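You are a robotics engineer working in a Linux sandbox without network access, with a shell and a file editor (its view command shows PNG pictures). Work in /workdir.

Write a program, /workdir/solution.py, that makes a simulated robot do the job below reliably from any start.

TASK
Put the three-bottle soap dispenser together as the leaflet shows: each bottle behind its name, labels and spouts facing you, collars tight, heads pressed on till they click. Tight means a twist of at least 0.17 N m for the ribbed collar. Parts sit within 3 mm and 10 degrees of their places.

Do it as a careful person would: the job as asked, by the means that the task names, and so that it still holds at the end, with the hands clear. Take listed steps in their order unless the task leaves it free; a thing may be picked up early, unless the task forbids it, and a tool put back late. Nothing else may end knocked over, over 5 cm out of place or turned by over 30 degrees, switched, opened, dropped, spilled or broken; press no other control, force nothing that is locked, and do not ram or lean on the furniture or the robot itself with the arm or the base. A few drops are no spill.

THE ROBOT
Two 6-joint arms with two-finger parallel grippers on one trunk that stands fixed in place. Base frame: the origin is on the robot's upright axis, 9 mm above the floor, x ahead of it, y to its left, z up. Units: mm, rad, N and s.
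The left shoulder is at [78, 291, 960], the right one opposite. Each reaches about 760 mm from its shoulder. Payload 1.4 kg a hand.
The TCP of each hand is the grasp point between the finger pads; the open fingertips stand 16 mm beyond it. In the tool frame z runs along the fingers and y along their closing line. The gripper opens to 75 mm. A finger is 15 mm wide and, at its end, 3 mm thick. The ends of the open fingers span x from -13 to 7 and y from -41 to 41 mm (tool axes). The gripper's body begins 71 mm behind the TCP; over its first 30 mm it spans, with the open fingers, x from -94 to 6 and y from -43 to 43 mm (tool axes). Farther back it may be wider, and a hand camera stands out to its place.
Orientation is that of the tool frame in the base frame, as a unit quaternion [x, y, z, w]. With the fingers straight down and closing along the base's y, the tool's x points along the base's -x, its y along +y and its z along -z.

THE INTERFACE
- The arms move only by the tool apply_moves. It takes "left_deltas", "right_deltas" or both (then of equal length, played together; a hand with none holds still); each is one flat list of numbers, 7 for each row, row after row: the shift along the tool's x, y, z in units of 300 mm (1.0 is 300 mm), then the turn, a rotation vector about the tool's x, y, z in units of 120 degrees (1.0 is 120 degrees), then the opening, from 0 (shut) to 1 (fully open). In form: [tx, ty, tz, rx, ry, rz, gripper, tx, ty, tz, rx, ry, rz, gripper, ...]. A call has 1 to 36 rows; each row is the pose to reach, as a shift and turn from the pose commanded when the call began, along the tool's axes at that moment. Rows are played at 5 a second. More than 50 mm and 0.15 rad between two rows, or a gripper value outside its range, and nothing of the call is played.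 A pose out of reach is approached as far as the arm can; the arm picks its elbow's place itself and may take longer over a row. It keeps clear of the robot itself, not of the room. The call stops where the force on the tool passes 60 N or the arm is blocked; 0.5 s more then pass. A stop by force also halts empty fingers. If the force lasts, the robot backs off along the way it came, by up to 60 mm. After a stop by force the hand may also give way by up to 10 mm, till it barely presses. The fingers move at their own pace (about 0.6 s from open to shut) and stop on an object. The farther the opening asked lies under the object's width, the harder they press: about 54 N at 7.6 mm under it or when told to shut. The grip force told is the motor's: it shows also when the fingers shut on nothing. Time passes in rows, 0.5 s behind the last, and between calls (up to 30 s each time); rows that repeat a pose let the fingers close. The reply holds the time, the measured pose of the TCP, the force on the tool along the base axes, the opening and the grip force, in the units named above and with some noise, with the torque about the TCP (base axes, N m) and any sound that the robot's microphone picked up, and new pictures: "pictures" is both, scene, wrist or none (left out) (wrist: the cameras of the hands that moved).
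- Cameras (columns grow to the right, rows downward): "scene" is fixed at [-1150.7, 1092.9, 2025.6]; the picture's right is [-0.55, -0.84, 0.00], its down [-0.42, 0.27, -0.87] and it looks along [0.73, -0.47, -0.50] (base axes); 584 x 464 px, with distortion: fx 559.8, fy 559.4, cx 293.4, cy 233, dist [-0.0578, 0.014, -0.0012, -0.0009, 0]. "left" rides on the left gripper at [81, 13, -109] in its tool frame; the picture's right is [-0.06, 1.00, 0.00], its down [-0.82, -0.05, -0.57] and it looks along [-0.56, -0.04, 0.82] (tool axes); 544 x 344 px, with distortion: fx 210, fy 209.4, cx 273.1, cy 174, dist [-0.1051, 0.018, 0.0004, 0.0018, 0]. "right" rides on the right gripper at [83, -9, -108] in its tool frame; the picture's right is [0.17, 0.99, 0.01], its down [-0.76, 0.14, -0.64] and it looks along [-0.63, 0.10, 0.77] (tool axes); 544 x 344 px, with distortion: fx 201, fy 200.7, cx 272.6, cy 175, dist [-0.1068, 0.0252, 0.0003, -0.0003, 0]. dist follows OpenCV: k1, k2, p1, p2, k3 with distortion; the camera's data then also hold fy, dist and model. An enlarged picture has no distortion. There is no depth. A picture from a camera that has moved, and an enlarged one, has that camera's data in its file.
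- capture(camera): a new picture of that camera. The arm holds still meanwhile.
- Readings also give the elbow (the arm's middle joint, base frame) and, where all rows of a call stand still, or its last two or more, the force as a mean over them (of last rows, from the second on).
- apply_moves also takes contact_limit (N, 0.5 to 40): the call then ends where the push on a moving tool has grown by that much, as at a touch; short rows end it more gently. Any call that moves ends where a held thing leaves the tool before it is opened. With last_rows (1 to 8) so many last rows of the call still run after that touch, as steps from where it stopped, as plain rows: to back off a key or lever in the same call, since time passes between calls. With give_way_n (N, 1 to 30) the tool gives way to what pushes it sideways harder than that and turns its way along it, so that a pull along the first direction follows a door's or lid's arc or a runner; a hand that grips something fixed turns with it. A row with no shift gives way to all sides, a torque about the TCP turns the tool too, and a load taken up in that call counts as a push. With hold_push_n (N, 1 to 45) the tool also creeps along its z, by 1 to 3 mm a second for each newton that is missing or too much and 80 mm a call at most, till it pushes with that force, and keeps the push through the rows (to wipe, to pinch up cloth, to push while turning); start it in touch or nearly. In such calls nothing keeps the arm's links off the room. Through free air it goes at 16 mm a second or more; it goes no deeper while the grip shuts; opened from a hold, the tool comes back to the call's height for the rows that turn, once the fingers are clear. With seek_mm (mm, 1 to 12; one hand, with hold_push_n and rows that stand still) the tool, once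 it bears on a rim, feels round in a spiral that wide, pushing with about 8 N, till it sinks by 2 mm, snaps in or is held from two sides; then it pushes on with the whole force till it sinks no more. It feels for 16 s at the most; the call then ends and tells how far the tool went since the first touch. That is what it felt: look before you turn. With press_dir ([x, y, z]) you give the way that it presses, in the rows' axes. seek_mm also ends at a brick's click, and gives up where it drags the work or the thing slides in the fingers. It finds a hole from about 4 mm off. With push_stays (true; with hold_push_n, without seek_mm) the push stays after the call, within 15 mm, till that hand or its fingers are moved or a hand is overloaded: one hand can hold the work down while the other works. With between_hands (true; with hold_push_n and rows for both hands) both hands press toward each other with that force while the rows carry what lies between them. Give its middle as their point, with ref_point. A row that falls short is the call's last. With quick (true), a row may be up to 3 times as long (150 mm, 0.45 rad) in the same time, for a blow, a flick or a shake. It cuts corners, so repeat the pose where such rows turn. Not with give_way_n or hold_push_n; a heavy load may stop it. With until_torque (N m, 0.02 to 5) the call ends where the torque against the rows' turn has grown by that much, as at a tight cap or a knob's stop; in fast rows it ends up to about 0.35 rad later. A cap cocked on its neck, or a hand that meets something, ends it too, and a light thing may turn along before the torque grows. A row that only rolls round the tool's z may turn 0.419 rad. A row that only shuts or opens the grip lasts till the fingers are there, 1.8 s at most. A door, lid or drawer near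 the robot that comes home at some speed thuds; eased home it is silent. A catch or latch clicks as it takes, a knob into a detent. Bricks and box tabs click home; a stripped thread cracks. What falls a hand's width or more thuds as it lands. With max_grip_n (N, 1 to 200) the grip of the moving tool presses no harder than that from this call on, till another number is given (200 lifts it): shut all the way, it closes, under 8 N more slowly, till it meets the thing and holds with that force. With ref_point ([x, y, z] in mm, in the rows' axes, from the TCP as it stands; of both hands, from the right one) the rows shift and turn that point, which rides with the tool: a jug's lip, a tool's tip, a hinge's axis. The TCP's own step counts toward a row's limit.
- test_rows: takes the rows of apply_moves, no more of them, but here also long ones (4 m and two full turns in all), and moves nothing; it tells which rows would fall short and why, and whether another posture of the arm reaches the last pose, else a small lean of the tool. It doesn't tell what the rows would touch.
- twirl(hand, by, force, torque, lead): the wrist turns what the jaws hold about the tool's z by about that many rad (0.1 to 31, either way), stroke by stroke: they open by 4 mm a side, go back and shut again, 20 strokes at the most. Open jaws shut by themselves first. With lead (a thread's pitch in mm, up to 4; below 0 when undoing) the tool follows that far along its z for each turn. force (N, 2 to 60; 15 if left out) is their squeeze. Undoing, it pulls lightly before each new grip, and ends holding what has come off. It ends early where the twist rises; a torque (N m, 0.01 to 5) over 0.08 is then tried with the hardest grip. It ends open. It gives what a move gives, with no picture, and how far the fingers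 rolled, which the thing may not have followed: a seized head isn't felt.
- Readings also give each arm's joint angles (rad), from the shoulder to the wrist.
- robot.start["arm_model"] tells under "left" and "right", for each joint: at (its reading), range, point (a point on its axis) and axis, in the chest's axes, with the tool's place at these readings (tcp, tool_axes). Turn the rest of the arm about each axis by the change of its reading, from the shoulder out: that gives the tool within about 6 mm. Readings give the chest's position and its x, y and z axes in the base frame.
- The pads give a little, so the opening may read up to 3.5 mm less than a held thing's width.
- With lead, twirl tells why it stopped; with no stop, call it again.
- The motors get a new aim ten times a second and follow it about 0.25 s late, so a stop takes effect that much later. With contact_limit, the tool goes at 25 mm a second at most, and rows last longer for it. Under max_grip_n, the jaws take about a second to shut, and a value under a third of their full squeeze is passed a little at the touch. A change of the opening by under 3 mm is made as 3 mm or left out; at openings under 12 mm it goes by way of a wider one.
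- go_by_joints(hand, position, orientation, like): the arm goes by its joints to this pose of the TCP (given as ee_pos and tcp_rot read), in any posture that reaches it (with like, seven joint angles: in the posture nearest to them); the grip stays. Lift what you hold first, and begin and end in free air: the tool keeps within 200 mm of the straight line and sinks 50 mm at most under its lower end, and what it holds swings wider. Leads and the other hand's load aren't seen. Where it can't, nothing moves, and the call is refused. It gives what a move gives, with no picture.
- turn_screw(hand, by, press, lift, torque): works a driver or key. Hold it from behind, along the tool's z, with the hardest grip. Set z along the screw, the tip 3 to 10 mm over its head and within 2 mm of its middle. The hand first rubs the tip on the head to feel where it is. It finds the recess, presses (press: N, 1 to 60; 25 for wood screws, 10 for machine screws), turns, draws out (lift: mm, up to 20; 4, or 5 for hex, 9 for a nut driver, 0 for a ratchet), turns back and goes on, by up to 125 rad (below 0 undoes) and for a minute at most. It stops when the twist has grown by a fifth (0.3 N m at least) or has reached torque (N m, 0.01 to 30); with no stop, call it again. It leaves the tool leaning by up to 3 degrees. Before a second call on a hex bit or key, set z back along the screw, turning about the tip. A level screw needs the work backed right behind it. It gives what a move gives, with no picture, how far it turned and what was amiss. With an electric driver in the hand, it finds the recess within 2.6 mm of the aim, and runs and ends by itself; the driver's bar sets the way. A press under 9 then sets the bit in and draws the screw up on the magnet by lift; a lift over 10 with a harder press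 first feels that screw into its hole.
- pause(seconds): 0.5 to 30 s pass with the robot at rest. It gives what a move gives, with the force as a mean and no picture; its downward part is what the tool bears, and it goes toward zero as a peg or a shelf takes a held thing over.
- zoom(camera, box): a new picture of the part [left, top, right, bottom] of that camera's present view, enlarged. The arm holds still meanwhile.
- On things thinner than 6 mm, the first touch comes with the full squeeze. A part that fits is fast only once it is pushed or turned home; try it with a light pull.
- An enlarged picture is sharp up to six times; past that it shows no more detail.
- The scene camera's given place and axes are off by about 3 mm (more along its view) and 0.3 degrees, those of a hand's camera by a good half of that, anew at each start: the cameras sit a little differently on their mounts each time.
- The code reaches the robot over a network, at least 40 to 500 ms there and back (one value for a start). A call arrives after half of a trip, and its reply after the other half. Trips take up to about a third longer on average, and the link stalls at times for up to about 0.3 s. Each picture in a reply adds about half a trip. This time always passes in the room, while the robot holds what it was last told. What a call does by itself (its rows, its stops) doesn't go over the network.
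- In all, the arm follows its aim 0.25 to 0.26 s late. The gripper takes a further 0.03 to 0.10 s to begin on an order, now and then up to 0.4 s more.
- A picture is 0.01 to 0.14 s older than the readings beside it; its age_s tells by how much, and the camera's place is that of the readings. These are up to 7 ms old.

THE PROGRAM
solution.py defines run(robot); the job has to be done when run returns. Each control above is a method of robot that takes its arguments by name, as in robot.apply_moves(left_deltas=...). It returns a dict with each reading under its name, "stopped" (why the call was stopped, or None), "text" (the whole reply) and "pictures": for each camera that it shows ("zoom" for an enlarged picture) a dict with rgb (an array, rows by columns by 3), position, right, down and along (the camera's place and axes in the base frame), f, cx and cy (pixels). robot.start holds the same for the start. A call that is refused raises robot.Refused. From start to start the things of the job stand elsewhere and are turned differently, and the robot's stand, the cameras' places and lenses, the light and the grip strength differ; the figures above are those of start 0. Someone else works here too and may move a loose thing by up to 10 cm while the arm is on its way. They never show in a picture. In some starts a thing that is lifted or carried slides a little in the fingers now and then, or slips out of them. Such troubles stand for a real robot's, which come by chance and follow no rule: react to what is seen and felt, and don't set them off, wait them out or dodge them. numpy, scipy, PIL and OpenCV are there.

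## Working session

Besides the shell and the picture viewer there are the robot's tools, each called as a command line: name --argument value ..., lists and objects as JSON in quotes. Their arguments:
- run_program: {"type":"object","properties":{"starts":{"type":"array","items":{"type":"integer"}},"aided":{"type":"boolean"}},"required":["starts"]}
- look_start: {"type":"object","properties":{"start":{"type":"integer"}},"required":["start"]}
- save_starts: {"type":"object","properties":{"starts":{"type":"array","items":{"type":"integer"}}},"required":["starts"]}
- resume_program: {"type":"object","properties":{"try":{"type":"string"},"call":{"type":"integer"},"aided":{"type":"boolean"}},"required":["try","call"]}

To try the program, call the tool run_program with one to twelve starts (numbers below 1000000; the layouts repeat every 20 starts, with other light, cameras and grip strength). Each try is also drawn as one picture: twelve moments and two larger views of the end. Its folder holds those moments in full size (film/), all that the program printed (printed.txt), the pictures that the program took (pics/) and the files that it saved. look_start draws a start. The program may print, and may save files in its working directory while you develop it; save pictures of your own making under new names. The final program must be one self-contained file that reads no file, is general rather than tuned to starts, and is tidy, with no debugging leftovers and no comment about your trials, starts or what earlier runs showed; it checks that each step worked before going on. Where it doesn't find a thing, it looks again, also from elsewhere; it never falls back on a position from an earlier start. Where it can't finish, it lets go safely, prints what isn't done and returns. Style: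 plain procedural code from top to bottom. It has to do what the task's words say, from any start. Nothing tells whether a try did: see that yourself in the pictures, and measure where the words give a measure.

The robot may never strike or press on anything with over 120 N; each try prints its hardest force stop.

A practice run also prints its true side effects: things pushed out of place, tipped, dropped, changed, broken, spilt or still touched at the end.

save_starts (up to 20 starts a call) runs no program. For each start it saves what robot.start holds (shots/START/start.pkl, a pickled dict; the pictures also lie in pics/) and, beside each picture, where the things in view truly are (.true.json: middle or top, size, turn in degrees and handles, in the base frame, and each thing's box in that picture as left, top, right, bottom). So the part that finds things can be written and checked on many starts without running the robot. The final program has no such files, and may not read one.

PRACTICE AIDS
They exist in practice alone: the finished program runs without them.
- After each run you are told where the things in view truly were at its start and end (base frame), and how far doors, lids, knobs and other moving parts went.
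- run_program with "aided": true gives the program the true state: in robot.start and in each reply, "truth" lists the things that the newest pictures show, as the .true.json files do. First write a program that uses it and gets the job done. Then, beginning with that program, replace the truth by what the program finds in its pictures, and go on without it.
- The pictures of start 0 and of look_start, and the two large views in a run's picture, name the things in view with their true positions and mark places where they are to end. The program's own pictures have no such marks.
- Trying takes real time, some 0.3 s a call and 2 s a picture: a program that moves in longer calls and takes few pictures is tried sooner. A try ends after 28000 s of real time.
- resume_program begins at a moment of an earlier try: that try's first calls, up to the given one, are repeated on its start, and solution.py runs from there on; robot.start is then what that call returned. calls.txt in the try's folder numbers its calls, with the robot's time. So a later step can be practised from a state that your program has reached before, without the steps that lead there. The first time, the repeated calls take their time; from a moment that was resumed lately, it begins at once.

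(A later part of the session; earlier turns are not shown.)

```bash
cd /workdir && cat dev/edges.py dev/track.py
```

```text
def box(x0, x1, y0, y1, z0, z1, rounding=0.0, edges="all"):
    return {"kind": "box", "low": np.array([x0, y0, z0], float), "high": np.array([x1, y1, z1], float), "rounding": rounding, "edges": edges}


def rod(radius, z0, z1, x=0.0, rounding=0.0, edges="all"):
    return {"kind": "rod", "low": np.array([x - radius, -radius, z0], float), "high": np.array([x + radius, radius, z1], float), "rounding": rounding, "edges": edges}


def hole(radius, z, x=0.0):
    return dict(rod(radius, z, z, x), kind="hole")


def stroke(start, end, outward):
    return {"kind": "stroke", "low": np.array(start, float), "high": np.array(end, float), "outward": outward, "rounding": 0.0, "edges": "outline"}


def unit(v):
    return v / np.maximum(np.linalg.norm(v, axis=-1, keepdims=True), 1e-9)


def spread(low, high, step):
    n = int(np.clip(round((high - low) / step + 0.013), 1, 90))
    return low + (high - low) * (np.arange(n) + 0.5) / n


def shape_edges(shape, eye, step):
    """Points on the edges that a shape turns to the eye, their outward normals, and which are on its outline."""
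    r = shape["rounding"] * np.ones(3)
    low, high = shape["low"] + r, shape["high"] - r
    middle, axes = (low + high) / 2, np.eye(3)
    runs = []
    if shape["kind"] == "stroke":
        points = low + spread(0, np.linalg.norm(high - low), step)[:, None] * unit(high - low)
        return points, 0 * points + shape["outward"], 0 * points + unit(high - low), np.ones(len(points), bool)
    if shape["kind"] == "box":
        for a in range(3):
            b, c = (a + 1) % 3, (a + 2) % 3
            if high[a] - low[a] < 3:
                continue
            along = spread(low[a], high[a], step)
            for sb in (-1, 1):
                for sc in (-1, 1):
                    p = np.tile(middle + (sb * axes[b] + sc * axes[c]) * (high - middle), (len(along), 1))
                    p[:, a] = along
                    runs.append((p, sb * axes[b], sc * axes[c]))
    else:
        radius = high[1]
        angle = spread(0, 2 * np.pi, min(step / radius, 0.5))
        radial = np.stack([np.cos(angle), np.sin(angle), 0 * angle], 1)
        runs.append(([middle[0], 0, high[2]] + radius * radial, axes[2], radial))
        if shape["kind"] == "rod":
            runs.append(([middle[0], 0, low[2]] + radius * radial, -axes[2], radial))
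            flat = (eye - middle) * [1, 1, 0]
            swing = np.arccos(min(1.0, radius / max(np.linalg.norm(flat), 1e-6)))
            z = spread(low[2], high[2], step)
            for sign in (-1, 1):
                normal = rot(2, sign * swing) @ unit(flat)
                p = [middle[0], 0, 0] + radius * normal + z[:, None] * axes[2]
                runs.append((p, rot(2, 0.7) @ normal, rot(2, -0.7) @ normal))
    points, first, second = (np.concatenate([np.broadcast_to(run[k], run[0].shape) for run in runs]) for k in range(3))
    sight = unit(eye - points)
    one, two = (first * sight).sum(1), (second * sight).sum(1)
    outline = (one > 0) != (two > 0)
    keep = outline | ((one > 0) & (shape["edges"] == "all") & (r[0] < 0.6))
    if shape["kind"] == "hole":
        keep, outline = one > 0, np.zeros(len(one), bool)
    normals = unit(np.cross(np.cross(first, second), sight))
    normals *= np.where((normals * (first + second)).sum(1) < 0, -1, 1)[:, None]
    tangents = unit(np.cross(first, second))
    return (points + r * unit(r * normals))[keep], normals[keep], tangents[keep], outline[keep]


def blocked(shape, eye, points):
    """Which points the shape hides from the eye."""
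    shrink = 0.25 + 0.6 * np.asarray(shape["rounding"])
    low, high = shape["low"] + shrink, shape["high"] - shrink
    if shape["kind"] in ("hole", "stroke") or (high <= low).any():
        return np.zeros(len(points), bool)
    ray = points - eye
    ray = np.where(np.abs(ray) < 1e-6, 1e-6, ray)
    a, b = (low - eye) / ray, (high - eye) / ray
    enter, leave = np.minimum(a, b).max(1), np.maximum(a, b).min(1)
    if shape["kind"] == "rod":
        offset = eye[:2] - (low + high)[:2] / 2
        square = (ray[:, :2] ** 2).sum(1)
        nearest = -(ray[:, :2] @ offset) / square
        half = np.sqrt(np.maximum(nearest ** 2 - (offset @ offset - high[1] ** 2) / square, 0))
        enter, leave = np.maximum(enter, nearest - half), np.minimum(leave, nearest + half)
    return (enter < leave) & (enter < 1) & (leave > 0)


def hidden(things, eye, points):
    out = np.zeros(len(points), bool)
    for shapes, T in things:
        back = inv(T)
        e, p = apply(back, eye), apply(back, points)
        for shape in shapes:
            out |= blocked(shape, e, p)
    return out


def sample(image, pixels):
    pixels = np.asarray(pixels, np.float32)
    flat = pixels.reshape(-1, 2)
    pad = -len(flat) % 1000 if len(flat) else 1000
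    grid = np.vstack([flat, np.zeros((pad, 2), np.float32)]).reshape(-1, 1000, 2)
    out = cv2.remap(image, grid, None, cv2.INTER_LINEAR, borderMode=cv2.BORDER_REPLICATE)
    return out.reshape((-1,) + image.shape[2:])[:len(flat)].reshape(pixels.shape[:-1] + image.shape[2:])


def project(view, points):
    return to_pixels(view, apply(inv(view["T"]), points))


def in_sight(view, points, others=()):
    local = apply(inv(view["T"]), points)
    pixels = to_pixels(view, local)
    height, width = view["rgb"].shape[:2]
    ok = (local[:, 2] > 20) & (np.hypot(local[:, 0], local[:, 1]) < 2.2 * local[:, 2])
    ok &= (pixels > 4).all(1) & (pixels < [width - 5, height - 5]).all(1)
    ok &= sample(view["mask"], pixels) == 0
    ok[ok] = ~hidden(others, view["T"][:3, 3], points[ok])
    return ok


def model_edges(view, shapes, T, others, step):
    """The visible edges of a thing, in its own axes."""
    eye = apply(inv(T), view["T"][:3, 3])
    parts = [shape_edges(shape, eye, step) for shape in shapes if shape["edges"]]
    edges = [np.concatenate(column) for column in zip(*parts)]
    ok = in_sight(view, apply(T, edges[0]), [(shapes, T)] + list(others))
    return [column[ok] for column in edges]


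def edge_pixels(view, M, edges):
    """Where edges lie in the picture, and their outward normals there; M takes them to the camera's axes."""
    points, normals, tangents, _ = edges
    pixels = to_pixels(view, apply(M, points))
    along = unit(to_pixels(view, apply(M, points + 0.1 * tangents)) - pixels)
    across = along[:, ::-1] * [1, -1]
    outward = to_pixels(view, apply(M, points + 0.1 * normals)) - pixels
    return pixels, across * np.where((across * outward).sum(1) < 0, -1, 1)[:, None]


def find_steps(image, pixels, across, reach, signed=False):
    """The strongest steps of colour across each edge point: their offsets in pixels and their strengths."""
    offsets = np.arange(-reach - 2, reach + 2.1, 0.5)
    along = across[:, ::-1] * [1, -1]
    grid = pixels[:, None, None] + offsets[None, :, None, None] * across[:, None, None] + np.array([-2, -0.7, 0.7, 2])[:, None] * along[:, None, None]
    values = sample(image, grid).reshape(grid.shape[:3] + (-1 if len(pixels) else 1,))
    profile = values.mean(2)
    slope = (profile[:, 4:] + profile[:, 3:-1] - profile[:, 1:-3] - profile[:, :-4]) / 3
    skew = np.linalg.norm(values[:, 2:-2, 3] - values[:, 2:-2, 0], axis=-1) / 4
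    size = np.maximum(-slope[..., 0], 0) if signed else np.linalg.norm(slope, axis=-1)
    a, b, c = size[:, :-2], size[:, 1:-1], size[:, 2:]
    strength = np.where((b > a) & (b >= c), np.maximum(b - 1.5 * skew[:, 1:-1], 0), 0)
    place = offsets[3:-3] + 0.25 * np.clip((a - c) / np.minimum(a - 2 * b + c, -1e-6), -1, 1)
    best = np.argsort(-strength, axis=1)[:, :4]
    return np.take_along_axis(place, best, 1), np.take_along_axis(strength, best, 1)


def fit(jobs, sigma, reaches, x=None):
    """Finds the parameters, with prior widths sigma, that lay the models' edges on the pictures' edges.

    A job names a view, shapes, what hides them, and poses(x): the poses of the camera and of the shapes.
    Gives the parameters, their information matrix and, for each job, the edge points found and looked for.
    """
    sigma = np.asarray(sigma, float)
    x = np.zeros(len(sigma)) if x is None else np.array(x, float)
    prior = np.diag(sigma ** -2)
    for reach in reaches:
        columns = []
        for number, job in enumerate(jobs):
            camera, T = job["poses"](x)
            view, M = dict(job["view"], T=camera), inv(camera) @ T
            edges = model_edges(view, job["shapes"], T, job.get("others", ()), job.get("step") or 4 * np.linalg.norm(M[:3, 3]) / view["f"])
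            if "cue" in job:
                edges = [column[edges[3]] for column in edges]
            pixels, across = edge_pixels(view, M, edges)
            slopes = []
            for nudge in np.diag(sigma * 1e-3):
                camera, T = job["poses"](x + nudge)
                slopes.append(((to_pixels(view, apply(inv(camera) @ T, edges[0])) - pixels) * across).sum(1) / nudge.sum())
            blur = np.hypot(0.45, job.get("slack", 0.08) * view["f"] / np.linalg.norm(apply(M, edges[0]), axis=1))
            steps = find_steps(job.get("cue", view["tone"]), pixels, across, reach, "cue" in job)
            columns.append((np.array(slopes).T, blur, np.full(len(blur), number)) + steps)
        J, blur, owner, place, strength = (np.concatenate(column) for column in zip(*columns))
        trust = strength ** 2 / (strength ** 2 + 9.0) * (0.6 + 0.4 * strength / np.maximum(strength[:, :1], 1e-6))
        change, index = np.zeros(len(x)), np.arange(len(J))
        for width in (0.7, 0.5, 0.35, 0.25, 0.18, 0.18):
            scale = np.hypot(blur, width * reach)
            misses = place - (J @ change)[:, None]
            weights = trust / (1 + (misses / scale[:, None]) ** 2 / 2) ** 2
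            choice = weights.argmax(1)
            weight = weights[index, choice] / (3 * scale) ** 2
            information = J.T @ (J * weight[:, None])
            change = np.linalg.solve(information + prior, J.T @ (weight * place[index, choice]) - prior @ x)
        x = x + change
    good = (np.abs(misses[index, choice]) < 2.2 * blur) & (strength[index, choice] > 1.5)
    return x, information, np.array([(good[owner == k].sum(), (owner == k).sum()) for k in range(len(jobs))])


def shifted(T, x):
    """A pose shifted by x[:3] and turned about its own origin by x[3:], both along the outer axes."""
    return pose(expm(x[3:6]) @ T[:3, :3], T[:3, 3] + x[:3])


# What is known so far: the robot, each arm's readings, the calibration and the loose things.
STATE = {}
ARMS = {}
THINGS = []

# The calibration is one Kalman filter: the kit's place, turn and scale, then for each arm
# six joint offsets, three sags under weight and six joint plays that change as the arm moves.
BLOCK = {"left": 5, "right": 20}
OFFSET_SIGMA = [0.015, 0.018, 0.018, 0.05, 0.03, 0.035]
SAG, SAG_SIGMA = [0.0012, 0.0012, 0.005], [0.0005, 0.001, 0.004]
PLAY_SIGMA = np.array([0.003, 0.002, 0.002, 0.005, 0.005, 0.006])
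EYE = np.eye(4)


def reset(robot):
    STATE.clear()
    THINGS.clear()
    STATE.update(robot=robot, clicks=0, dice=np.random.default_rng(0))
    STATE["theta"] = np.r_[0, 0, 0, 0, 1.0, ([0] * 6 + SAG + [0] * 6) * 2]
    STATE["spread"] = np.diag(np.r_[3, 3, 3, 0.003, 0.003, (OFFSET_SIGMA + SAG_SIGMA + list(PLAY_SIGMA)) * 2] ** 2)
    ARMS.update(left={}, right={})
    take_readings(robot.start)
    for arm in ARMS.values():
        arm.update(aim=arm["q"], doubt=1.0, opening=1.0)


def to_kit(T, theta=None):
    theta = STATE["theta"] if theta is None else theta
    R = rot(2, -theta[3])
    return pose(R @ T[:3, :3], R @ (T[:3, 3] - theta[:3]) / theta[4])


def to_base(T):
    theta, T = STATE["theta"], T.copy()
    T[..., :3, 3] *= theta[4]
    return pose(rot(2, theta[3]), theta[:3]) @ T


def scale():
    return STATE["theta"][4]


def joint_error(hand, q, theta=None):
    """How far the joints truly stand from their readings."""
    part = (STATE["theta"] if theta is None else theta)[BLOCK[hand]:]
    pitch = q[..., 1:4].sum(-1)
    wrist = (0.97 + 0.52 * np.cos(q[..., 4])) * np.sin(pitch)
    elbow = wrist + 5.1 * np.sin(q[..., 1] + q[..., 2] - BEND)
    weight = np.stack([0 * pitch, elbow + 8.5 * np.sin(q[..., 1]), elbow, wrist, 0.52 * np.sin(q[..., 4]) * np.cos(pitch), 0 * pitch], -1)
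    return part[:6] + part[[6, 6, 7, 8, 8, 8]] * weight + part[9:15]


def true_pose(hand, q=None, theta=None):
    q = ARMS[hand]["q"] if q is None else q
    return fk(hand, q + joint_error(hand, q, theta))


def hand_pose(hand, q=None, theta=None, mount=EYE):
    """Where the tool, or a thing mounted on it, truly is in the kit's frame."""
    return to_kit(true_pose(hand, q, theta) @ mount, theta)


def joints_for(hand, T):
    """The joint readings at which the tool truly stands at a pose of the kit's frame."""
    q = ik(hand, to_base(T))
    return q - joint_error(hand, q - joint_error(hand, q))


def take_readings(reply):
    for hand, arm in ARMS.items():
        q, T = read_joints(reply, hand), read_pose(reply, hand)
        model, weight = fk(hand, q), np.array([6.0] * 3 + [1000.0] * 3)
        A = jacobian(hand, q) * weight[:, None]
        miss = between(model, T) * weight
        q = q + np.linalg.solve(A.T @ A + np.eye(6) / 0.0007 ** 2, A.T @ miss)
        moved = np.abs(q - arm.get("q", q))
        keep = np.ones(len(STATE["theta"]))
        play = BLOCK[hand] + 9 + np.arange(6)
        keep[play] = np.exp(-moved.sum() / 0.8 - np.minimum(moved / 0.05, 0.15))
        STATE["theta"] *= np.where(moved.sum() > 0.1, keep, 1)
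        STATE["spread"] *= np.outer(keep, keep)
        STATE["spread"][play, play] += (1 - keep[play] ** 2) * PLAY_SIGMA ** 2
        arm.update(q=q, read=T, width=reply[hand + "_gripper_width"], force=np.array(reply[hand + "_ft_force"]))


def hand_hulls(width):
    """Corners of convex pieces of the gripper, in the tool's frame."""
    tip = [(5, 0, 15.5), (-6.5, 0, 15.5), (5.5, 2.8, 15.3), (-6.5, 2.8, 15.3)]
    knee = [(5.5, 0, -11), (-26.5, 0, -11), (5.5, 7.3, -11), (-26.5, 7.3, -11)]
    root = [(5.5, 0, -72), (-88, 0, -66), (5.5, 32, -69), (-88, 25, -72)]
    reach = max(50.0, width / 2 + 30)
    hulls = [np.array([(x, y, z) for x in (-94, 7) for y in (-reach, reach) for z in (-69, -125)], float)]
    for side in (-1, 1):
        hulls += [(np.array(piece, float) + [0, width / 2, 0]) * [1, side, 1] for piece in (tip + knee, knee + root)]
    return hulls


def make_view(picture, camera=None, T=None):
    """A picture made ready for measuring: its tones, the grippers' mask and the camera's pose T in the kit's frame."""
    view = dict(picture, camera=camera, T=T, mask=np.zeros(picture["rgb"].shape[:2], np.uint8))
    view["tone"] = cv2.GaussianBlur(16 * np.sqrt(picture["rgb"].astype(np.float32) + 10), (0, 0), 0.6)
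    if camera in ARMS:
        for hand, arm in ARMS.items():
            tool = EYE if hand == camera else inv(true_pose(camera)) @ true_pose(hand)
            for corners in hand_hulls(arm["width"]):
                points = apply(inv(ARMS[camera]["mount"]) @ tool, ((corners[:, None] + corners) / 2).reshape(-1, 3))
                if hand == camera or points[:, 2].min() > 20:
                    cv2.fillConvexPoly(view["mask"], cv2.convexHull(to_pixels(view, points).round().astype(np.int32)), 1)
        margin = 2 * int(2.5 + view["f"] / 250) + 1
        view["mask"] = cv2.dilate(view["mask"], np.ones((margin, margin), np.uint8))
    return view


def calibrate_mount(hand, pictures):
    """Finds the camera's true place on the hand from the outlines of the fingers."""
    arm = ARMS[hand]
    given = inv(fk(hand, arm["q"])) @ camera_pose(pictures[0])
    lines = [((4, 0, 15.25), (-4, 0, 15.3), (0, -1, 0)), ((-8.35, 0, 13), (-27.85, 0, -13), (0, -1, 0)), ((5.5, 2.9, 14), (5.5, 7.15, -10), (0, 1, 0)),
             ((5.5, 9.3, -16), (5.5, 21.4, -45), (0, 1, 0)), ((5.5, 0.5, 15.05), (5.5, 2.2, 15.05), (1, 0, 1))]
    gap = np.array([0, arm["width"] / 2, 0])
    shapes = [stroke((a + gap) * flip, (b + gap) * flip, out * flip) for a, b, out in lines for flip in np.array([(1, -1, 1), (1, 1, 1)])]
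    views = [make_view(picture) for picture in pictures]
    jobs = [{"view": view, "shapes": shapes, "poses": lambda x: (shifted(given, x), EYE), "cue": -view["tone"].mean(2)} for view in views]
    x, _, found = fit(jobs, [2] * 3 + [0.003] * 3, [12, 6, 3, 2])
    arm["mount"] = shifted(given, x) if share(found) > 0.4 else given


def share(found):
    return found[:, 0].sum() / max(found[:, 1].sum(), 1)


def standing(skip=None):
    """Shapes and poses of all that stands on the table."""
    loose = [(SHAPES[thing["kind"]], thing["T"]) for thing in THINGS if thing is not skip and not thing.get("hand")]
    return [(MAT, EYE), (HOLDER, EYE), (RACK, EYE)] + loose


def in_hands(skip=None):
    return [(SHAPES[thing["kind"]], hand_pose(thing["hand"]) @ thing["grip"]) for thing in THINGS if thing is not skip and thing.get("hand")]


def mat_cue(view):
    return cv2.GaussianBlur(0.5 * view["tone"][..., 2] - view["tone"][..., 0], (0, 0), 0.8)


def landmark_jobs(views, camera):
    """Jobs for fit that hold the mat and what stands on it against the views; camera(x) is the pose tried."""
    jobs, others = [], standing() + in_hands()
    for view in views:
        for number, (shapes, T) in enumerate(standing()):
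            job = {"view": view, "shapes": shapes, "others": others, "slack": 0.25 if number < 3 else 1.5, "poses": lambda x, T=T: (camera(x), T)}
            if shapes is MAT:
                jobs.append(dict(job, cue=mat_cue(view), step=5))
            elif number < 3 or in_sight(view, apply(T, [shape["high"] for shape in shapes])).any():
                jobs.append(job)
    return jobs


def camera_doubt(hand):
    """Where the hand's camera should be, a root of that pose's covariance, and the filter's gain for it."""
    theta, P, mount = STATE["theta"], STATE["spread"], ARMS[hand]["mount"]
    expected = hand_pose(hand, mount=mount)
    J = np.zeros((6, len(theta)))
    for k in [*range(5), *range(BLOCK[hand], BLOCK[hand] + 15)]:
        J[:, k] = between(expected, hand_pose(hand, theta=theta + 1e-5 * np.eye(len(theta))[k], mount=mount)) / 1e-5
    root = np.linalg.cholesky(J @ P @ J.T + np.diag([0.15] * 3 + [0.0005] * 3) ** 2)
    return expected, root, P @ J.T @ inv(root).T


def locate_hand(hand, views):
    """Measures where the hand's camera stands against the kit and takes that into the calibration."""
    expected, L, gain = camera_doubt(hand)
    jobs = landmark_jobs(views, lambda x: shifted(expected, L @ x))
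    fixed = [job for job in jobs if job["slack"] < 1 and job["view"] is views[0]]
    unsure = np.linalg.norm(L[3:]) > 0.025
    x, _, found = fit(fixed, np.ones(6), [8, 4, 2])
    if unsure or share(found) < 0.6:
        wide = np.ones(6) * (1 if unsure else 3)
        for begin in np.random.default_rng(0).normal(size=(14, 6)) * wide * np.linspace(0, 1.3, 14)[:, None]:
            begin = fit(fixed[:1], wide, [30, 15, 8], begin)[0] if unsure else begin
            other, _, count = fit(fixed, wide, [10, 6, 4, 2], begin)
            if share(count) - 0.003 * (other / wide) @ (other / wide) > share(found) - 0.003 * (x / wide) @ (x / wide):
                x, found = other, count
    if share(found) < 0.5 or found[:, 0].sum() < (200 if unsure else 25):
        return False
    x, information, _ = fit(jobs, np.ones(6), [4, 2], x)
    STATE["theta"] += gain @ x
    STATE["spread"] -= gain @ (np.eye(6) - inv(np.eye(6) + information)) @ gain.T
    for view in views:
        view["T"] = shifted(expected, L @ x)
    return True


def find_kit(view, camera, sigma):
    """Looks for the mat in a view whose camera has about this pose in the base frame, and begins the calibration."""
    cell, height = 6.0, 746.0
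    xs, ys = np.arange(-300, 1300, cell), np.arange(-1200, 1200, cell)
    grid = np.stack([*np.meshgrid(xs, ys), np.full((len(ys), len(xs)), height)], -1)
    placed = dict(view, T=camera)
    flat = cv2.GaussianBlur(sample(mat_cue(view), project(placed, grid)), (0, 0), 1.3)
    seen = cv2.erode(in_sight(placed, grid.reshape(-1, 3)).reshape(flat.shape).astype(np.uint8), np.ones((5, 5), np.uint8))
    dy, dx = np.gradient(flat)
    dx, dy = (d * seen / (np.hypot(dx, dy) + 2.0) for d in (dx, dy))
    peaks = []
    for yaw in np.radians(np.arange(-170, -10, 2.0)):
        kernels = np.zeros((2, 171, 171), np.float32)
        corners = np.array([(-1, -1), (1, -1), (1, 1), (-1, 1), (-1, -1)]) * MAT[0]["high"][:2] @ rot(2, yaw)[:2, :2].T * 0.97 / cell
        for a, b in zip(corners, corners[1:]):
            for kernel, inward in zip(kernels, unit(b - a)[::-1] * [-1, 1]):
                cv2.line(kernel, (a + 85).round().astype(int), (b + 85).round().astype(int), float(inward))
        score = sum(cv2.filter2D(d, -1, kernel, borderType=cv2.BORDER_CONSTANT) for d, kernel in zip((dx, dy), kernels))
        _, top, _, (column, row) = cv2.minMaxLoc(score)
        peaks.append((top / np.hypot(*kernels).sum(), xs[column], ys[row], yaw))
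    tries = []
    for _, x, y, yaw in sorted(peaks, reverse=True)[:8]:
        def placing(p, begin=np.array([x, y, height, yaw, 0.97])):
            return to_kit(shifted(camera, p[5:]), begin + p[:5])
        widths = np.array([30, 30, 12, 0.05, 0.03] + [sigma[0]] * 3 + [sigma[1]] * 3)
        jobs = landmark_jobs([view], placing)
        p, information, found = fit(jobs, widths, [4, 2], fit(jobs[:1], widths, [16, 8, 4])[0])
        tries.append((share(found[:1]) + share(found[1:]), [x, y, height, yaw, 0.97] + p[:5], inv(information + np.diag(widths ** -2)), placing(p)))
    quality, kit, covariance, T = max(tries, key=lambda entry: entry[0])
    if quality < 0.9:
        return False
    STATE["theta"][:5] = kit
    STATE["spread"][:5, :5] += covariance[:5, :5]
    view["T"] = T
    return True
```

```bash
cd /workdir && ls runs | tail -20; ls runs/014* | head -30; for d in runs/014*/; do echo $d; done | head; 
```

```text
013_start17
013_start19
013_start2
013_start3
013_start4
013_start5
013_start7
013_start9
014_start100
014_start101
014_start102
014_start103
014_start105
014_start106
014_start108
014_start109
014_start111
014_start112
014_start114
014_start117
runs/014_start100:
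calls.txt
cp_113.pkl
cp_147.pkl
cp_169.pkl
cp_192.pkl
cp_214.pkl
cp_234.pkl
cp_255.pkl
cp_4.pkl
cp_80.pkl
film
film.png
log.pkl
notes.txt
pics
printed.txt
solution.py

runs/014_start101:
calls.txt
cp_106.pkl
cp_153.pkl
cp_165.pkl
cp_176.pkl
cp_188.pkl
cp_199.pkl
cp_211.pkl
cp_4.pkl
cp_82.pkl
runs/014_start100/
runs/014_start101/
runs/014_start102/
runs/014_start103/
runs/014_start105/
runs/014_start106/
runs/014_start108/
runs/014_start109/
runs/014_start111/
runs/014_start112/
```

```bash
cd /workdir && for s in 100 101 102 103 105 106 108 109 111 112 114 117; do echo == $s; grep -A6 "PLAN plate" runs/014_start$s/notes.txt | grep -E "PLAN|closed" | head -4 | cut -c1-220; done
```

```text
== 100
[158 326s 85c 9.8m] PLAN plate left cost 4.09 lean 0.5 False [-294.89  117.79   13.35    0.02   -0.12  177.63] [-34.    0.  136.2   0.    0.  180. ]
[166 345s 86c 10.2m]   closed 40.6 54.0 [-0.62 -0.02  0.97 -0.28 -0.29 -0.16]
[181 377s 100c 11.1m] PLAN plate left cost 4.09 lean 0.5 False [-294.5   118.42   12.12    0.24   -0.26  177.75] [-34.    0.  136.2   0.    0.  180. ]
[189 397s 101c 11.5m]   closed 40.6 54.3 [-1.02  0.19  0.93 -0.   -0.32  0.22]
== 101
[153 278s 42c 8.3m] PLAN plate left cost 4.46 lean 0.6 False [-288.72  117.23   13.43    0.08   -0.02   18.63] [-34.    0.  136.2   0.    0.    0. ]
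[162 299s 43c 8.9m]   closed 40.5 53.1 [ 1.09 -1.53 -0.62  0.26  0.36 -0.18]
[165 303s 43c 9.1m] PLAN plate left cost 4.46 lean 0.6 False [-288.58  117.64   13.07    0.21   -0.01   18.69] [-34.    0.  136.2   0.    0.    0. ]
[173 316s 44c 9.4m]   closed 40.5 53.0 [ 0.51  0.33  0.49  0.03  0.06 -0.12]
== 102
[138 242s 41c 7.5m] PLAN plate left cost 4.32 lean 0.5 False [-288.03  111.45   13.22    0.05    0.01    7.55] [-34.    0.  136.2   0.    0.    0. ]
[146 257s 42c 7.8m]   closed 40.1 59.2 [ 0.14 -0.16  0.6  -0.16  0.07 -0.31]
[149 261s 42c 7.9m] PLAN plate left cost 4.31 lean 0.5 False [-287.97  112.03   12.41    0.16    0.01    7.51] [-34.    0.  136.2   0.    0.    0. ]
[157 273s 43c 8.1m]   closed 40.1 58.9 [-0.21 -0.13  1.25 -0.02  0.11  0.03]
== 103
[115 196s 32c 6.0m] PLAN plate left cost 6.57 lean 0.7 False [-292.73  110.55   13.03    0.04   -0.1   151.54] [ 34.    0.  136.2   0.    0.  180. ]
[124 216s 33c 6.4m]   closed 40.6 54.1 [-1.39  2.3  -1.56 -0.07 -0.11  0.11]
[127 220s 33c 6.5m] PLAN plate left cost 6.58 lean 0.7 False [-293.07  110.2    12.9    -0.02   -0.21  151.02] [ 34.    0.  136.2   0.    0.  180. ]
[136 236s 34c 6.8m]   closed 40.2 53.9 [-0.45 -0.08 -0.1  -0.01  0.02  0.1 ]
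== 105
[130 260s 56c 8.1m] PLAN plate left cost 3.92 lean 0.5 False [-286.08  112.     13.42    0.06    0.02   15.11] [ 34.    0.  136.2   0.    0.    0. ]
[138 281s 57c 8.5m]   closed 40.4 51.4 [-1.24 -1.    1.02  0.25 -0.31  0.08]
[141 286s 57c 8.6m] PLAN plate left cost 3.94 lean 0.5 False [-286.49  113.03   12.56    0.11   -0.01   14.99] [ 34.    0.  136.2   0.    0.    0. ]
[150 304s 58c 9.0m]   closed 40.9 50.9 [-4.58  4.96 -0.19 -0.92 -0.45  0.06]
== 106
[127 210s 37c 6.1m] PLAN plate left cost 2.48 lean 0.4 True [-287.37  114.33   13.04    0.03   -0.07  163.53] [  0.    0.  114.4   0.    0.    0. ]
[136 230s 38c 6.4m]   closed 39.1 53.1 [ 1.39  1.78  3.98 -0.38  0.14  0.44]
== 108
[170 320s 45c 9.4m] PLAN plate left cost 5.73 lean 0.7 False [-289.72  111.29   13.25    0.06   -0.02   19.52] [ 34.    0.  136.2   0.    0.    0. ]
[179 340s 46c 9.8m]   closed 40.3 58.9 [ 2.3   1.02 -0.52  0.04  0.38 -0.18]
[182 343s 46c 9.9m] PLAN plate left cost 5.73 lean 0.7 False [-289.89  110.71   11.21    0.12   -0.01   19.51] [ 34.    0.  136.2   0.    0.    0. ]
[191 359s 47c 10.3m]   closed 40.3 58.8 [-0.23  0.14 -0.08  0.13 -0.   -0.01]
== 109
[191 392s 102c 11.3m] PLAN plate left cost 2.04 lean 0.1 True [-285.41  113.72   14.09    0.1    -0.08  161.05] [  0.    0.  114.4   0.    0.    0. ]
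[200 414s 103c 11.6m]   closed 39.0 55.1 [ 0.92 -0.93  1.6   0.08 -0.01  0.01]
== 111
[143 310s 79c 9.6m] PLAN plate left cost 4.17 lean 0.7 False [-290.15  118.37   13.23    0.02   -0.07  175.  ] [ 34.    0.  136.2   0.    0.  180. ]
[151 330s 80c 9.9m]   closed 40.3 59.0 [ 1.19  0.08  1.   -0.11 -0.02 -0.15]
[167 362s 95c 10.8m] PLAN plate left cost 4.17 lean 0.7 False [-289.96  118.91   12.83    0.22   -0.17  175.13] [ 34.    0.  136.2   0.    0.  180. ]
[175 382s 96c 11.1m]   closed 40.3 59.7 [ 1.85  0.88  0.13 -0.17  0.1  -0.18]
== 112
[116 236s 31c 6.7m] PLAN plate left cost 4.44 lean 0.5 False [-288.32  123.08   12.04   -0.04   -0.     12.79] [-34.    0.  136.2   0.    0.    0. ]
[125 261s 31c 7.3m]   closed 40.3 53.0 [ 1.96  0.17  0.34  0.07 -0.21 -0.09]
[128 266s 32c 7.4m] PLAN plate left cost 4.44 lean 0.5 False [-288.25  123.93   11.43    0.      0.19   13.01] [-34.    0.  136.2   0.    0.    0. ]
[137 285s 33c 7.8m]   closed 40.3 53.3 [ 1.37  0.86  0.12  0.11  0.33 -0.06]
== 114
[131 235s 37c 7.5m] PLAN plate left cost 4.74 lean 0.6 False [-286.88  113.04   13.31    0.07    0.01    7.29] [-34.    0.  136.2   0.    0.    0. ]
[140 257s 38c 7.9m]   closed 40.7 59.1 [ 2.66  0.43  2.88 -0.24  0.24  0.04]
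[143 260s 39c 8.0m] PLAN plate left cost 4.74 lean 0.6 False [-289.4   113.19   12.48    0.2     0.08    7.42] [-34.    0.  136.2   0.    0.    0. ]
[151 274s 39c 8.3m]   closed 40.7 58.5 [ 0.53 -0.3   0.55  0.08 -0.22  0.26]
== 117
[118 271s 46c 7.9m] PLAN plate left cost 1.84 lean 0.1 True [-284.43  109.24   14.2     0.05    0.      0.73] [  0.    0.  114.4   0.    0.  180. ]
[127 297s 47c 8.3m]   closed 39.3 52.1 [-1.22 -1.06 -1.06  0.28 -0.16 -0.04]
```

```bash
cd /workdir && sed -n '/STEP middle plate/,$p' runs/014_start117/notes.txt | cut -c1-190 | head -150
```

```text
[118 271s 46c 7.9m] CHECKPOINT STEP middle plate
[118 271s 46c 7.9m] PLAN plate left cost 1.84 lean 0.1 True [-284.43  109.24   14.2     0.05    0.      0.73] [  0.    0.  114.4   0.    0.  180. ]
[122 285s 47c 8.1m]   again plate [-1.85  0.19 -0.31  0.   -0.04 -0.04] quality 0.95
[122 285s 47c 8.1m]   miss [ -6.34   0.3  -46.03  -0.23   0.95   0.11] True
[125 290s 47c 8.2m]   again plate [-0.49  0.12 -0.34  0.   -0.08  0.  ] quality 0.93
[125 290s 47c 8.2m]   miss [-2.01  1.37  2.45  0.62  0.16 -0.14] True
[127 297s 47c 8.3m]   closed 39.3 52.1 [-1.22 -1.06 -1.06  0.28 -0.16 -0.04]
[128 299s 47c 8.4m]   TIGHT WAY left 0.924938361954105 [-318.58  108.25  210.  ] [ 31.03   1.07 210.  ]
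[134 309s 48c 8.8m]   grip [-0.38  1.03  0.5   0.43 -0.01  0.41] cam [-0.5   0.06  0.36  0.1   0.05 -0.03] [[160, 170], [200, 210], [128, 159], [367, 384]] 1 True
[134 309s 48c 8.8m]       true neck plate [ -2.41   4.89 150.91   0.  ] tilt 1 ERR [ 0.31 -0.35  0.4 ] -179.1
[135 316s 48c 8.9m]   hover [-1.74 -1.46  0.03 -0.2   0.08  0.12]
[136 319s 48c 9.0m]   hover [ 0.6   0.93  0.65  0.36 -0.14 -0.07]
[137 321s 48c 9.1m]   down 136.2 [ 0.37  0.36 -1.9   0.06  0.45 -0.24] [0.1 0.  4.7]
[138 326s 48c 9.5m]   felt 136.2 [ 0.56 -1.97 -6.08 -0.64  0.21 -0.4 ] [-1.   1.1 -1.6]
[139 328s 48c 9.6m]   down 130.0 [-0.09 -0.15 -1.81  0.27  0.01  0.31] [ 0.4 -0.3  0.1]
[140 333s 48c 9.9m]   felt 130.0 [ 0.14 -1.   -4.85 -0.5  -0.02 -0.04] [ 0.1  0.7 -0.6]
[141 336s 48c 10.1m]   down 114.4 [-0.65 -0.67 -0.67 -0.2   0.67  0.34] [ 1.2 -0.1  6. ]
[148 341s 49c 10.4m] CONFIRM plate [-0.77  0.24 -0.11  0.32  0.13 -0.24] quality 0.91
[148 341s 49c 10.4m]       true neck plate [ -0.75   0.68 114.46  -1.  ] tilt 0 ERR [-0.01 -0.46 -0.17] -179.2
[148 341s 49c 10.4m] CHECKPOINT STEP right stem
[148 341s 49c 10.4m] PLAN stem left cost 2.85 lean 0.7 True [349.84 111.68   5.22   0.04  -0.6   -0.  ] [68.   0.  31.2  0.   0.  90. ]
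[152 354s 50c 10.6m]   again stem [-4.03 -6.61 -0.41 -0.9   0.96 -0.  ] quality 0.61
[152 354s 50c 10.6m]   miss [ -0.66  -3.14 -38.87  -0.49   0.36  -0.13] True
[155 359s 51c 10.7m]   again stem [-1.22  2.89  0.14  0.1   0.55 -0.  ] quality 0.72
[155 359s 52c 10.7m]   miss [-0.62  0.3  -4.13 -0.39  0.63  0.22] True
[157 367s 52c 10.9m]   closed 12.0 52.1 [ 4.43 -1.37  0.28 -0.03  0.57 -0.17]
[163 378s 53c 11.4m]   grip [ 0.54  1.14 -0.04 -0.03 -2.4  -0.51] cam [ 0.28  0.04  0.43  0.14  0.01 -0.2 ] [[59, 103], [116, 167], [30, 59], [73, 100]] 5 True
[163 378s 53c 11.4m]       true pump stem [ 65.81   2.02 152.85  67.  ] tilt 2 ERR [-0.51  0.29 -0.53] 
[164 384s 53c 11.5m]   hover [ 0.8  -0.63 -0.1  -0.24 -0.05  0.02]
[165 389s 53c 11.6m]   down 62.0 [-1.08 -5.19 -7.82 -1.08  0.32 -0.04] [1.4 0.5 2.9]
[166 393s 53c 12.0m]   down 31.2 [ 1.07 -0.23 -1.16 -0.09  0.09 -0.22] [ 1.5 -0.8  6. ]
[173 398s 54c 12.3m] CONFIRM stem [-0.87  2.48 -0.02  0.72  0.31 -0.  ] quality 0.73
[173 398s 54c 12.3m]       true pump stem [67.98  1.41 31.41 68.  ] tilt 0 ERR [-0.47  0.2  -0.23] 
[173 398s 54c 12.3m] CHECKPOINT STEP middle stem
[173 398s 54c 12.3m] PLAN stem left cost 2.53 lean 0.6 True [301.51 112.38   4.93   0.3   -0.36   0.  ] [ 0.   0.  31.2  0.   0.  90. ]
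[177 411s 55c 12.5m]   again stem [ 0.22 -1.93 -0.29 -0.13 -0.56 -0.  ] quality 0.86
[177 411s 55c 12.5m]   miss [  0.37  -3.37 -45.24  -0.12  -0.59  -0.1 ] True
[180 417s 55c 12.6m]   again stem [-0.19 -0.25  0.12 -0.2   0.26 -0.  ] quality 0.61
[180 417s 55c 12.6m]   miss [ 1.    0.61 -0.69 -0.45  0.17 -0.25] True
[181 420s 55c 12.7m]   closed 12.3 52.3 [-0.52 -0.4   1.31  0.29  0.43  0.09]
[187 430s 56c 13.1m]   grip [-1.24  0.28 -1.24  0.06 -1.16  0.04] cam [-0.18  0.02 -0.11  0.01  0.02  0.11] [[61, 99], [105, 151], [23, 47], [54, 91]] 4 True
[187 430s 56c 13.1m]       true pump stem [ -0.07   1.43 151.73  21.  ] tilt 1 ERR [ 0.52 -0.06 -1.79] 
[188 437s 56c 13.2m]   hover [-0.36 -0.88 -0.83 -0.01 -0.02 -0.1 ]
[189 441s 56c 13.3m]   down 62.0 [-0.56 -4.86 -8.53 -1.2   0.25 -0.14] [-0.8  0.2  0.3]
[190 445s 56c 13.6m]   down 31.2 [-0.47  0.55 -2.58 -0.22  0.28 -0.06] [ 2.7 -0.2  5.5]
[197 450s 57c 13.8m] CONFIRM stem [-2.21  0.98  0.04  0.91  0.87 -0.  ] quality 0.71
[197 450s 57c 13.8m]       true pump stem [-0.68 -0.75 31.34 18.  ] tilt 0 ERR [-0.49  0.63 -0.11] 
[197 450s 57c 13.8m] CHECKPOINT STEP left stem
[197 450s 58c 13.8m] PLAN stem left cost 2.31 lean 0.5 True [253.16 112.07   5.08   0.34  -0.29   0.  ] [-68.    0.   31.2   0.    0.   90. ]
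[201 464s 58c 14.0m]   again stem [-0.47  0.12 -0.13  0.72 -0.05  0.  ] quality 0.83
[201 464s 58c 14.0m]   miss [  2.02   0.89 -44.4    0.91  -0.65   0.26] True
[204 469s 59c 14.1m]   again stem [-1.11 -1.01 -0.08 -0.59  0.58  0.  ] quality 0.75
[204 469s 59c 14.1m]   miss [-1.24 -2.02 -0.12 -0.8   0.86 -0.04] True
[206 476s 59c 14.2m]   closed 11.8 52.4 [ 3.21 -0.95  0.67  0.11  0.55  0.21]
[212 486s 61c 14.6m]   grip [-0.49  0.78  0.16 -0.01  0.34 -0.29] cam [-0.29 -0.24  0.13  0.04  0.11  0.2 ] [[59, 98], [106, 150], [15, 37], [55, 79]] 1 True
[212 486s 61c 14.6m]       true pump stem [-67.32   0.77 152.62 -91.  ] tilt 1 ERR [ 0.64 -1.15 -0.42] 
[213 494s 61c 14.7m]   hover [-0.33 -1.19 -0.88 -0.22 -0.05  0.06]
[214 497s 61c 14.8m]   hover [ 0.58 -1.9  -0.87 -0.15 -0.13  0.17]
[215 500s 61c 14.8m]   hover [-0.58  1.25  0.31  0.11  0.07 -0.18]
[216 504s 61c 15.0m]   down 62.0 [ 0.62 -4.42 -8.1  -0.92 -0.01  0.26] [0.  1.  1.7]
[217 508s 61c 15.2m]   down 31.2 [-0.11  0.03 -1.08 -0.3   0.18 -0.25] [ 0.  -0.5  5.5]
[224 513s 63c 15.5m] CONFIRM stem [-1.45  1.85  0.15  0.6   0.76 -0.  ] quality 0.79
[224 513s 63c 15.5m]       true pump stem [-68.82   2.12  31.33 -90.  ] tilt 0 ERR [ 0.29 -1.    0.02] 
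[224 513s 63c 15.5m] CHECKPOINT STEP right collar
[224 513s 64c 15.5m] PLAN collar left cost 2.12 lean 0.4 True [392.16  10.21  -0.12  -0.01   0.01  -0.  ] [ 68.    0.  136.3   0.    0.   40. ]
[228 530s 65c 15.7m]   again collar [ 0.46  0.22 -0.17 -0.01  0.   -0.  ] quality 0.69
[228 530s 65c 15.7m]   miss [  1.56  -1.45 -46.45  -0.63  -0.4    0.17] True
[231 535s 65c 15.9m]   again collar [-0.07 -0.36  0.17 -0.02 -0.   -0.  ] quality 0.76
[231 535s 65c 15.9m]   miss [ 1.36 -1.47  0.54 -0.06 -0.34 -0.21] True
[233 542s 65c 16.0m]   closed 33.0 52.0 [ 0.97 -0.84 -1.72  0.14  0.2   0.02]
[239 550s 66c 16.3m]   grip [-0.34  0.81  0.07 -0.24  1.52 -0.18] cam [-0.21 -0.21  0.38  0.08 -0.02  0.07] [[32, 43], [115, 119], [2, 2], [19, 26]] 1 True
[239 550s 66c 16.3m]       true ribbed collar [ 68.06  -1.44 184.04 130.  ] tilt 0 ERR [ 0.59  0.78 -0.37] 
[239 550s 67c 16.3m]   stem [ 67.55   1.08 161.29] quality 0.76
[239 550s 67c 16.3m]       true pump stem [67.91  1.41 31.31 68.  ] tilt 0 ERR [-0.38  0.15 -0.02] 
[240 557s 67c 16.4m]   hover [-1.05  0.33 -0.42  0.03 -0.01  0.01]
[241 561s 67c 16.6m]   down 144.5 [ 0.5   0.84 -0.73  0.16 -0.15 -0.15] [-0.2  0.7  9.4]
[242 566s 67c 16.9m]   felt 144.5 [-1.06 -4.57 -4.95 -0.83  0.49 -0.12] [-0.2  0.1 -0.4]
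[243 569s 67c 17.1m]   down 136.3 [-0.02 -0.6  -1.8  -0.23  0.18 -0.23] [ 1.2 -0.6  7.9]
[250 574s 68c 17.4m] CONFIRM collar [ 0.31 -1.05 -2.31 -0.86  0.1  -0.  ] quality 0.74
[250 574s 68c 17.4m]       true ribbed collar [ 67.99  -0.02 133.5  130.  ] tilt 0 ERR [-0.11  0.16  0.49] 
[250 574s 68c 17.4m] TWIST PLAN 4.010973389228013 left lean 0.09999999999999945 210.00000000000003
[254 590s 69c 17.6m]   collar [ 67.29  -0.19 133.09] expected [ 67.55   1.08 136.3 ] quality 0.73
[254 590s 69c 17.6m]       true ribbed collar [ 67.99  -0.02 133.51 130.  ] tilt 0 ERR [-0.68 -0.03 -0.42] 
[257 605s 69c 18.2m]   stroke 0.58 [ 1.44 -1.91 -0.31] 32.8 14.5 [0.09, -0.15, 0.11] [-4.32 10.79]
[263 627s 69c 19.1m]   stroke 1.17 [ 0.35 -1.2   0.2 ] 33.0 14.5 [-0.04, -0.06, 0.08] [-3.98 11.49]
[269 640s 70c 19.4m]   collar [ 67.3   -0.31 129.65] expected [ 67.29  -0.19 129.59] quality 0.66
[269 640s 70c 19.4m]       true ribbed collar [ 67.99  -0.02 130.48  71.  ] tilt 0 ERR [-0.91 -0.21 -0.83] 
[271 652s 70c 19.9m]   stroke 1.75 [ 0.3  -1.72 -0.97] 33.0 14.5 [0.01, -0.09, 0.07] [-0.68  7.53]
[277 670s 70c 20.6m]   stroke 1.94 [ 1.43  0.   -0.36] 32.8 13.1 [0.02, 0.12, 0.1] [-3.06 12.92]
[278 673s 70c 20.8m]   stroke 2.14 [ 1.14 -0.84 -0.39] 32.8 13.6 [0.1, -0.11, 0.1] [-1.24  8.8 ]
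[279 676s 70c 21.0m]   stroke 2.33 [ 0.54 -2.51 -0.26] 32.8 13.9 [-0.09, -0.07, 0.16] [-4.43  7.17]
[285 689s 70c 21.3m]   collar [ 67.69  -0.37 125.77] expected [ 67.3   -0.31 126.15] quality 0.70
[285 689s 70c 21.3m]       true ribbed collar [ 67.99  -0.02 126.43  11.  ] tilt 0 ERR [-0.47 -0.18 -0.66] 
[288 700s 70c 21.6m]   stroke 2.53 [ 1.17  0.35 -0.01] 32.8 13.8 [0.0, 0.11, 0.09] [-0.04  6.94]
[289 703s 70c 21.8m]   stroke 2.72 [ 2.18 -1.14 -0.78] 32.8 14.0 [0.0, -0.02, 0.09] [ 3.03 13.53]
[290 707s 70c 22.0m]   stroke 2.92 [-1.58 -0.26 -1.49] 32.6 10.3 [0.04, -0.04, 0.24] [ 6.   21.32]
[296 725s 71c 22.6m]   stroke 3.11 [ 0.57  2.83 -2.81] 33.3 13.7 [0.07, 0.15, 0.33] [ 4.59 29.47]
[297 728s 71c 22.9m]   stroke 3.31 [-1.35 -3.06 -3.07] 33.0 13.2 [0.13, -0.04, 0.22] [ 5.95 15.44]
[298 732s 71c 23.0m]   stroke 3.50 [-4.25  1.82 -3.2 ] 32.6 11.5 [0.1, 0.01, 0.27] [14.66 17.89]
[304 744s 72c 23.3m]   collar [ 67.25  -0.52 125.01] expected [ 67.69  -0.37 125.7 ] quality 0.60
[304 744s 72c 23.3m]       true ribbed collar [  67.99   -0.02  125.42 -171.  ] tilt 0 ERR [-0.7  -0.34 -0.41] 
[307 754s 72c 23.5m]   wrench [  0.62  -0.69  -0.32  -1.82   0.75 -11.97] twist -0.38 32.1 [-2.82 10.08  9.77  1.29 -8.14 32.26]
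[308 755s 72c 23.6m]   wrench [ 0.44 -0.23  0.   -0.65 -0.12 -2.66] twist -0.35 32.1 [-3.91 11.17  9.68  0.82 -8.44 40.49]
[309 757s 72c 23.7m]   wrench [-0.    0.04  0.06  0.53  0.16 -1.96] twist -0.40 32.1 [-5.16 11.93  9.03  1.68 -7.59 39.95]
[316 762s 75c 23.9m] CONFIRM collar [ 0.39  0.3  -0.34 -0.21 -0.13 -0.  ] quality 0.69
[316 762s 75c 23.9m]       true ribbed collar [  67.99   -0.02  125.42 -171.  ] tilt 0 ERR [-0.37 -0.18 -0.06] 
[316 762s 75c 23.9m] CHECKPOINT STEP middle collar
[316 762s 75c 23.9m] PLAN collar left cost 1.30 lean 0.2 True [290.4  -19.63  -0.05  -0.     0.    -0.  ] [  0.    0.  136.3   0.    0.   30. ]
[320 779s 75c 24.1m]   again collar [ 0.14  0.43 -0.09 -0.    0.01  0.  ] quality 0.64
[320 779s 76c 24.1m]   miss [  3.14   0.26 -44.9   -0.18  -0.28  -0.22] True
[323 785s 76c 24.2m]   again collar [ 0.22  0.62  0.07 -0.    0.    0.  ] quality 0.47
[323 785s 76c 24.2m]   miss [-0.13 -1.63  1.84 -0.03 -0.19  0.07] True
[325 791s 76c 24.3m]   closed 32.8 52.1 [ 0.18 -0.96  0.46  0.02  0.01  0.03]
[331 800s 77c 24.7m]   grip [ 0.26  0.92  0.33 -0.45  1.72  0.02] cam [-0.15 -0.19  0.1  -0.04  0.04  0.03] [[30, 39], [100, 118], [0, 0], [15, 22]] 1 True
[331 800s 77c 24.7m]       true ribbed collar [  0.68   0.75 184.07 134.  ] tilt 1 ERR [ 0.52  0.03 -0.13] 
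[331 800s 77c 24.7m]   stem [ -0.46  -0.95 161.28] quality 0.66
[331 800s 77c 24.7m]       true pump stem [-0.68 -0.75 31.33 18.  ] tilt 0 ERR [ 0.25  0.1  -0.05] 
[332 806s 77c 24.8m]   hover [-1.96 -0.61 -0.51 -0.01 -0.06  0.01]
[333 809s 77c 24.8m]   hover [-0.19 -0.21  1.21  0.11  0.06  0.28]
[334 814s 77c 24.9m]   down 144.5 [-1.07 -2.68 -7.5  -0.98  0.25 -0.29] [0.5 0.1 1.6]
[335 816s 77c 25.1m]   down 136.3 [-0.37 -0.68 -2.84  0.03  0.02  0.2 ] [2.3 0.9 1.6]
[342 821s 80c 25.3m] CONFIRM collar [ 0.51  1.23 -2.13 -1.21 -0.19 -0.  ] quality 0.68
[342 821s 80c 25.3m]       true ribbed collar [ -0.07   1.43 133.54 134.  ] tilt 0 ERR [ 0.09 -0.98  0.63] 
[342 821s 80c 25.3m] TWIST PLAN 4.13006967023443 left lean 0.09999999999999945 190.0
[346 836s 80c 25.4m]   collar [  0.13   0.36 133.78] expected [ -0.46  -0.95 136.3 ] quality 0.73
[346 836s 80c 25.4m]       true ribbed collar [ -0.07   1.43 133.55 134.  ] tilt 0 ERR [ 0.12 -1.1   0.24] 
[349 851s 80c 25.8m]   stroke 0.53 [ 0.04 -1.91 -0.04] 33.0 14.5 [0.06, -0.05, 0.06] [5.58 9.68]
[355 872s 80c 26.4m]   stroke 1.06 [-0.41 -2.56  0.54] 32.5 13.1 [0.12, 0.01, 0.07] [6.31 9.33]
[361 884s 81c 26.7m]   collar [  0.42  -0.23 132.78] expected [  0.13   0.36 130.62] quality 0.56
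[361 884s 81c 26.7m]       true ribbed collar [ -0.75   0.68 130.52 115.  ] tilt 0 ERR [ 1.2  -0.89  2.26] 
[364 898s 81c 27.1m]   stroke 1.58 [-0.72 -0.79 -1.39] 33.0 13.8 [0.08, -0.06, 0.11] [8.64 7.88]
[370 920s 81c 27.6m]   stroke 2.11 [-0.66 -2.39 -0.6 ] 33.2 14.8 [0.04, -0.07, 0.1] [3.64 1.84]
[376 932s 82c 27.7m]   collar [  0.65  -0.36 128.07] expected [  0.42  -0.23 129.61] quality 0.71
[376 932s 82c 27.7m]       true ribbed collar [ -0.75   0.68 127.48  96.  ] tilt 0 ERR [ 1.13 -0.95  0.59] 
[379 942s 82c 28.0m]   stroke 2.29 [-0.56 -0.89 -1.38] 32.5 14.5 [0.04, 0.15, 0.07] [ 7.37 11.39]
[380 945s 82c 28.1m]   stroke 2.46 [-0.69 -0.75 -1.32] 32.5 13.8 [0.13, -0.05, 0.09] [11.15  7.88]
[381 948s 82c 28.2m]   stroke 2.64 [-0.71 -0.36 -1.38] 32.5 14.2 [0.01, -0.01, 0.09] [9.18 9.59]
[387 966s 82c 28.6m]   stroke 2.81 [ 0.23 -1.62 -0.48] 32.5 11.7 [0.1, -0.07, 0.17] [ 0.96 18.2 ]
[388 969s 82c 28.8m]   stroke 2.99 [-2.68 -3.45 -1.23] 33.5 13.6 [0.01, -0.06, 0.25] [14.15 26.35]
[393 978s 82c 29.0m]   collar [  0.65  -0.49 127.98] expected [  0.65  -0.36 125.7 ] quality 0.58
[393 978s 82c 29.0m]       true ribbed collar [  -0.75    0.68  125.46 -166.  ] tilt 0 ERR [ 1.38 -1.17  2.52] 
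[396 986s 82c 29.1m]   wrench [  0.38  -0.23  -0.17   0.45   0.65 -11.09] twist -0.30 32.5 [-3.39 10.48  8.44  1.93 -6.96 32.5 ]
[397 988s 82c 29.2m]   wrench [ 0.06 -0.17 -0.15 -1.11  0.   -1.7 ] twist -0.38 32.5 [-5.05  9.96  8.99 -0.29 -7.73 40.27]
[398 990s 82c 29.2m]   wrench [0. 0. 0. 0. 0. 0.] twist -0.34 32.5 [-5.25 10.73  8.77  0.04 -7.53 41.77]
[405 995s 84c 29.4m] CONFIRM collar [-0.59  0.1  -0.07 -1.42 -1.09  0.  ] quality 0.68
[405 995s 84c 29.4m]       true ribbed collar [  -0.75    0.68  125.46 -166.  ] tilt 0 ERR [ 0.66 -0.87  0.17] 
[405 995s 84c 29.4m] CHECKPOINT STEP left collar
[405 995s 84c 29.4m] PLAN collar left cost 1.23 lean 0.1 True [227.62 -16.65  -0.14  -0.01   0.    -0.  ] [-68.    0.  136.3   0.    0.   50. ]
[409 1011s 85c 29.6m]   again collar [ 0.04  0.04 -0.16 -0.    0.01  0.  ] quality 0.73
[409 1011s 85c 29.6m]   miss [  2.5   -2.38 -43.42  -0.3   -0.09  -0.19] True
```

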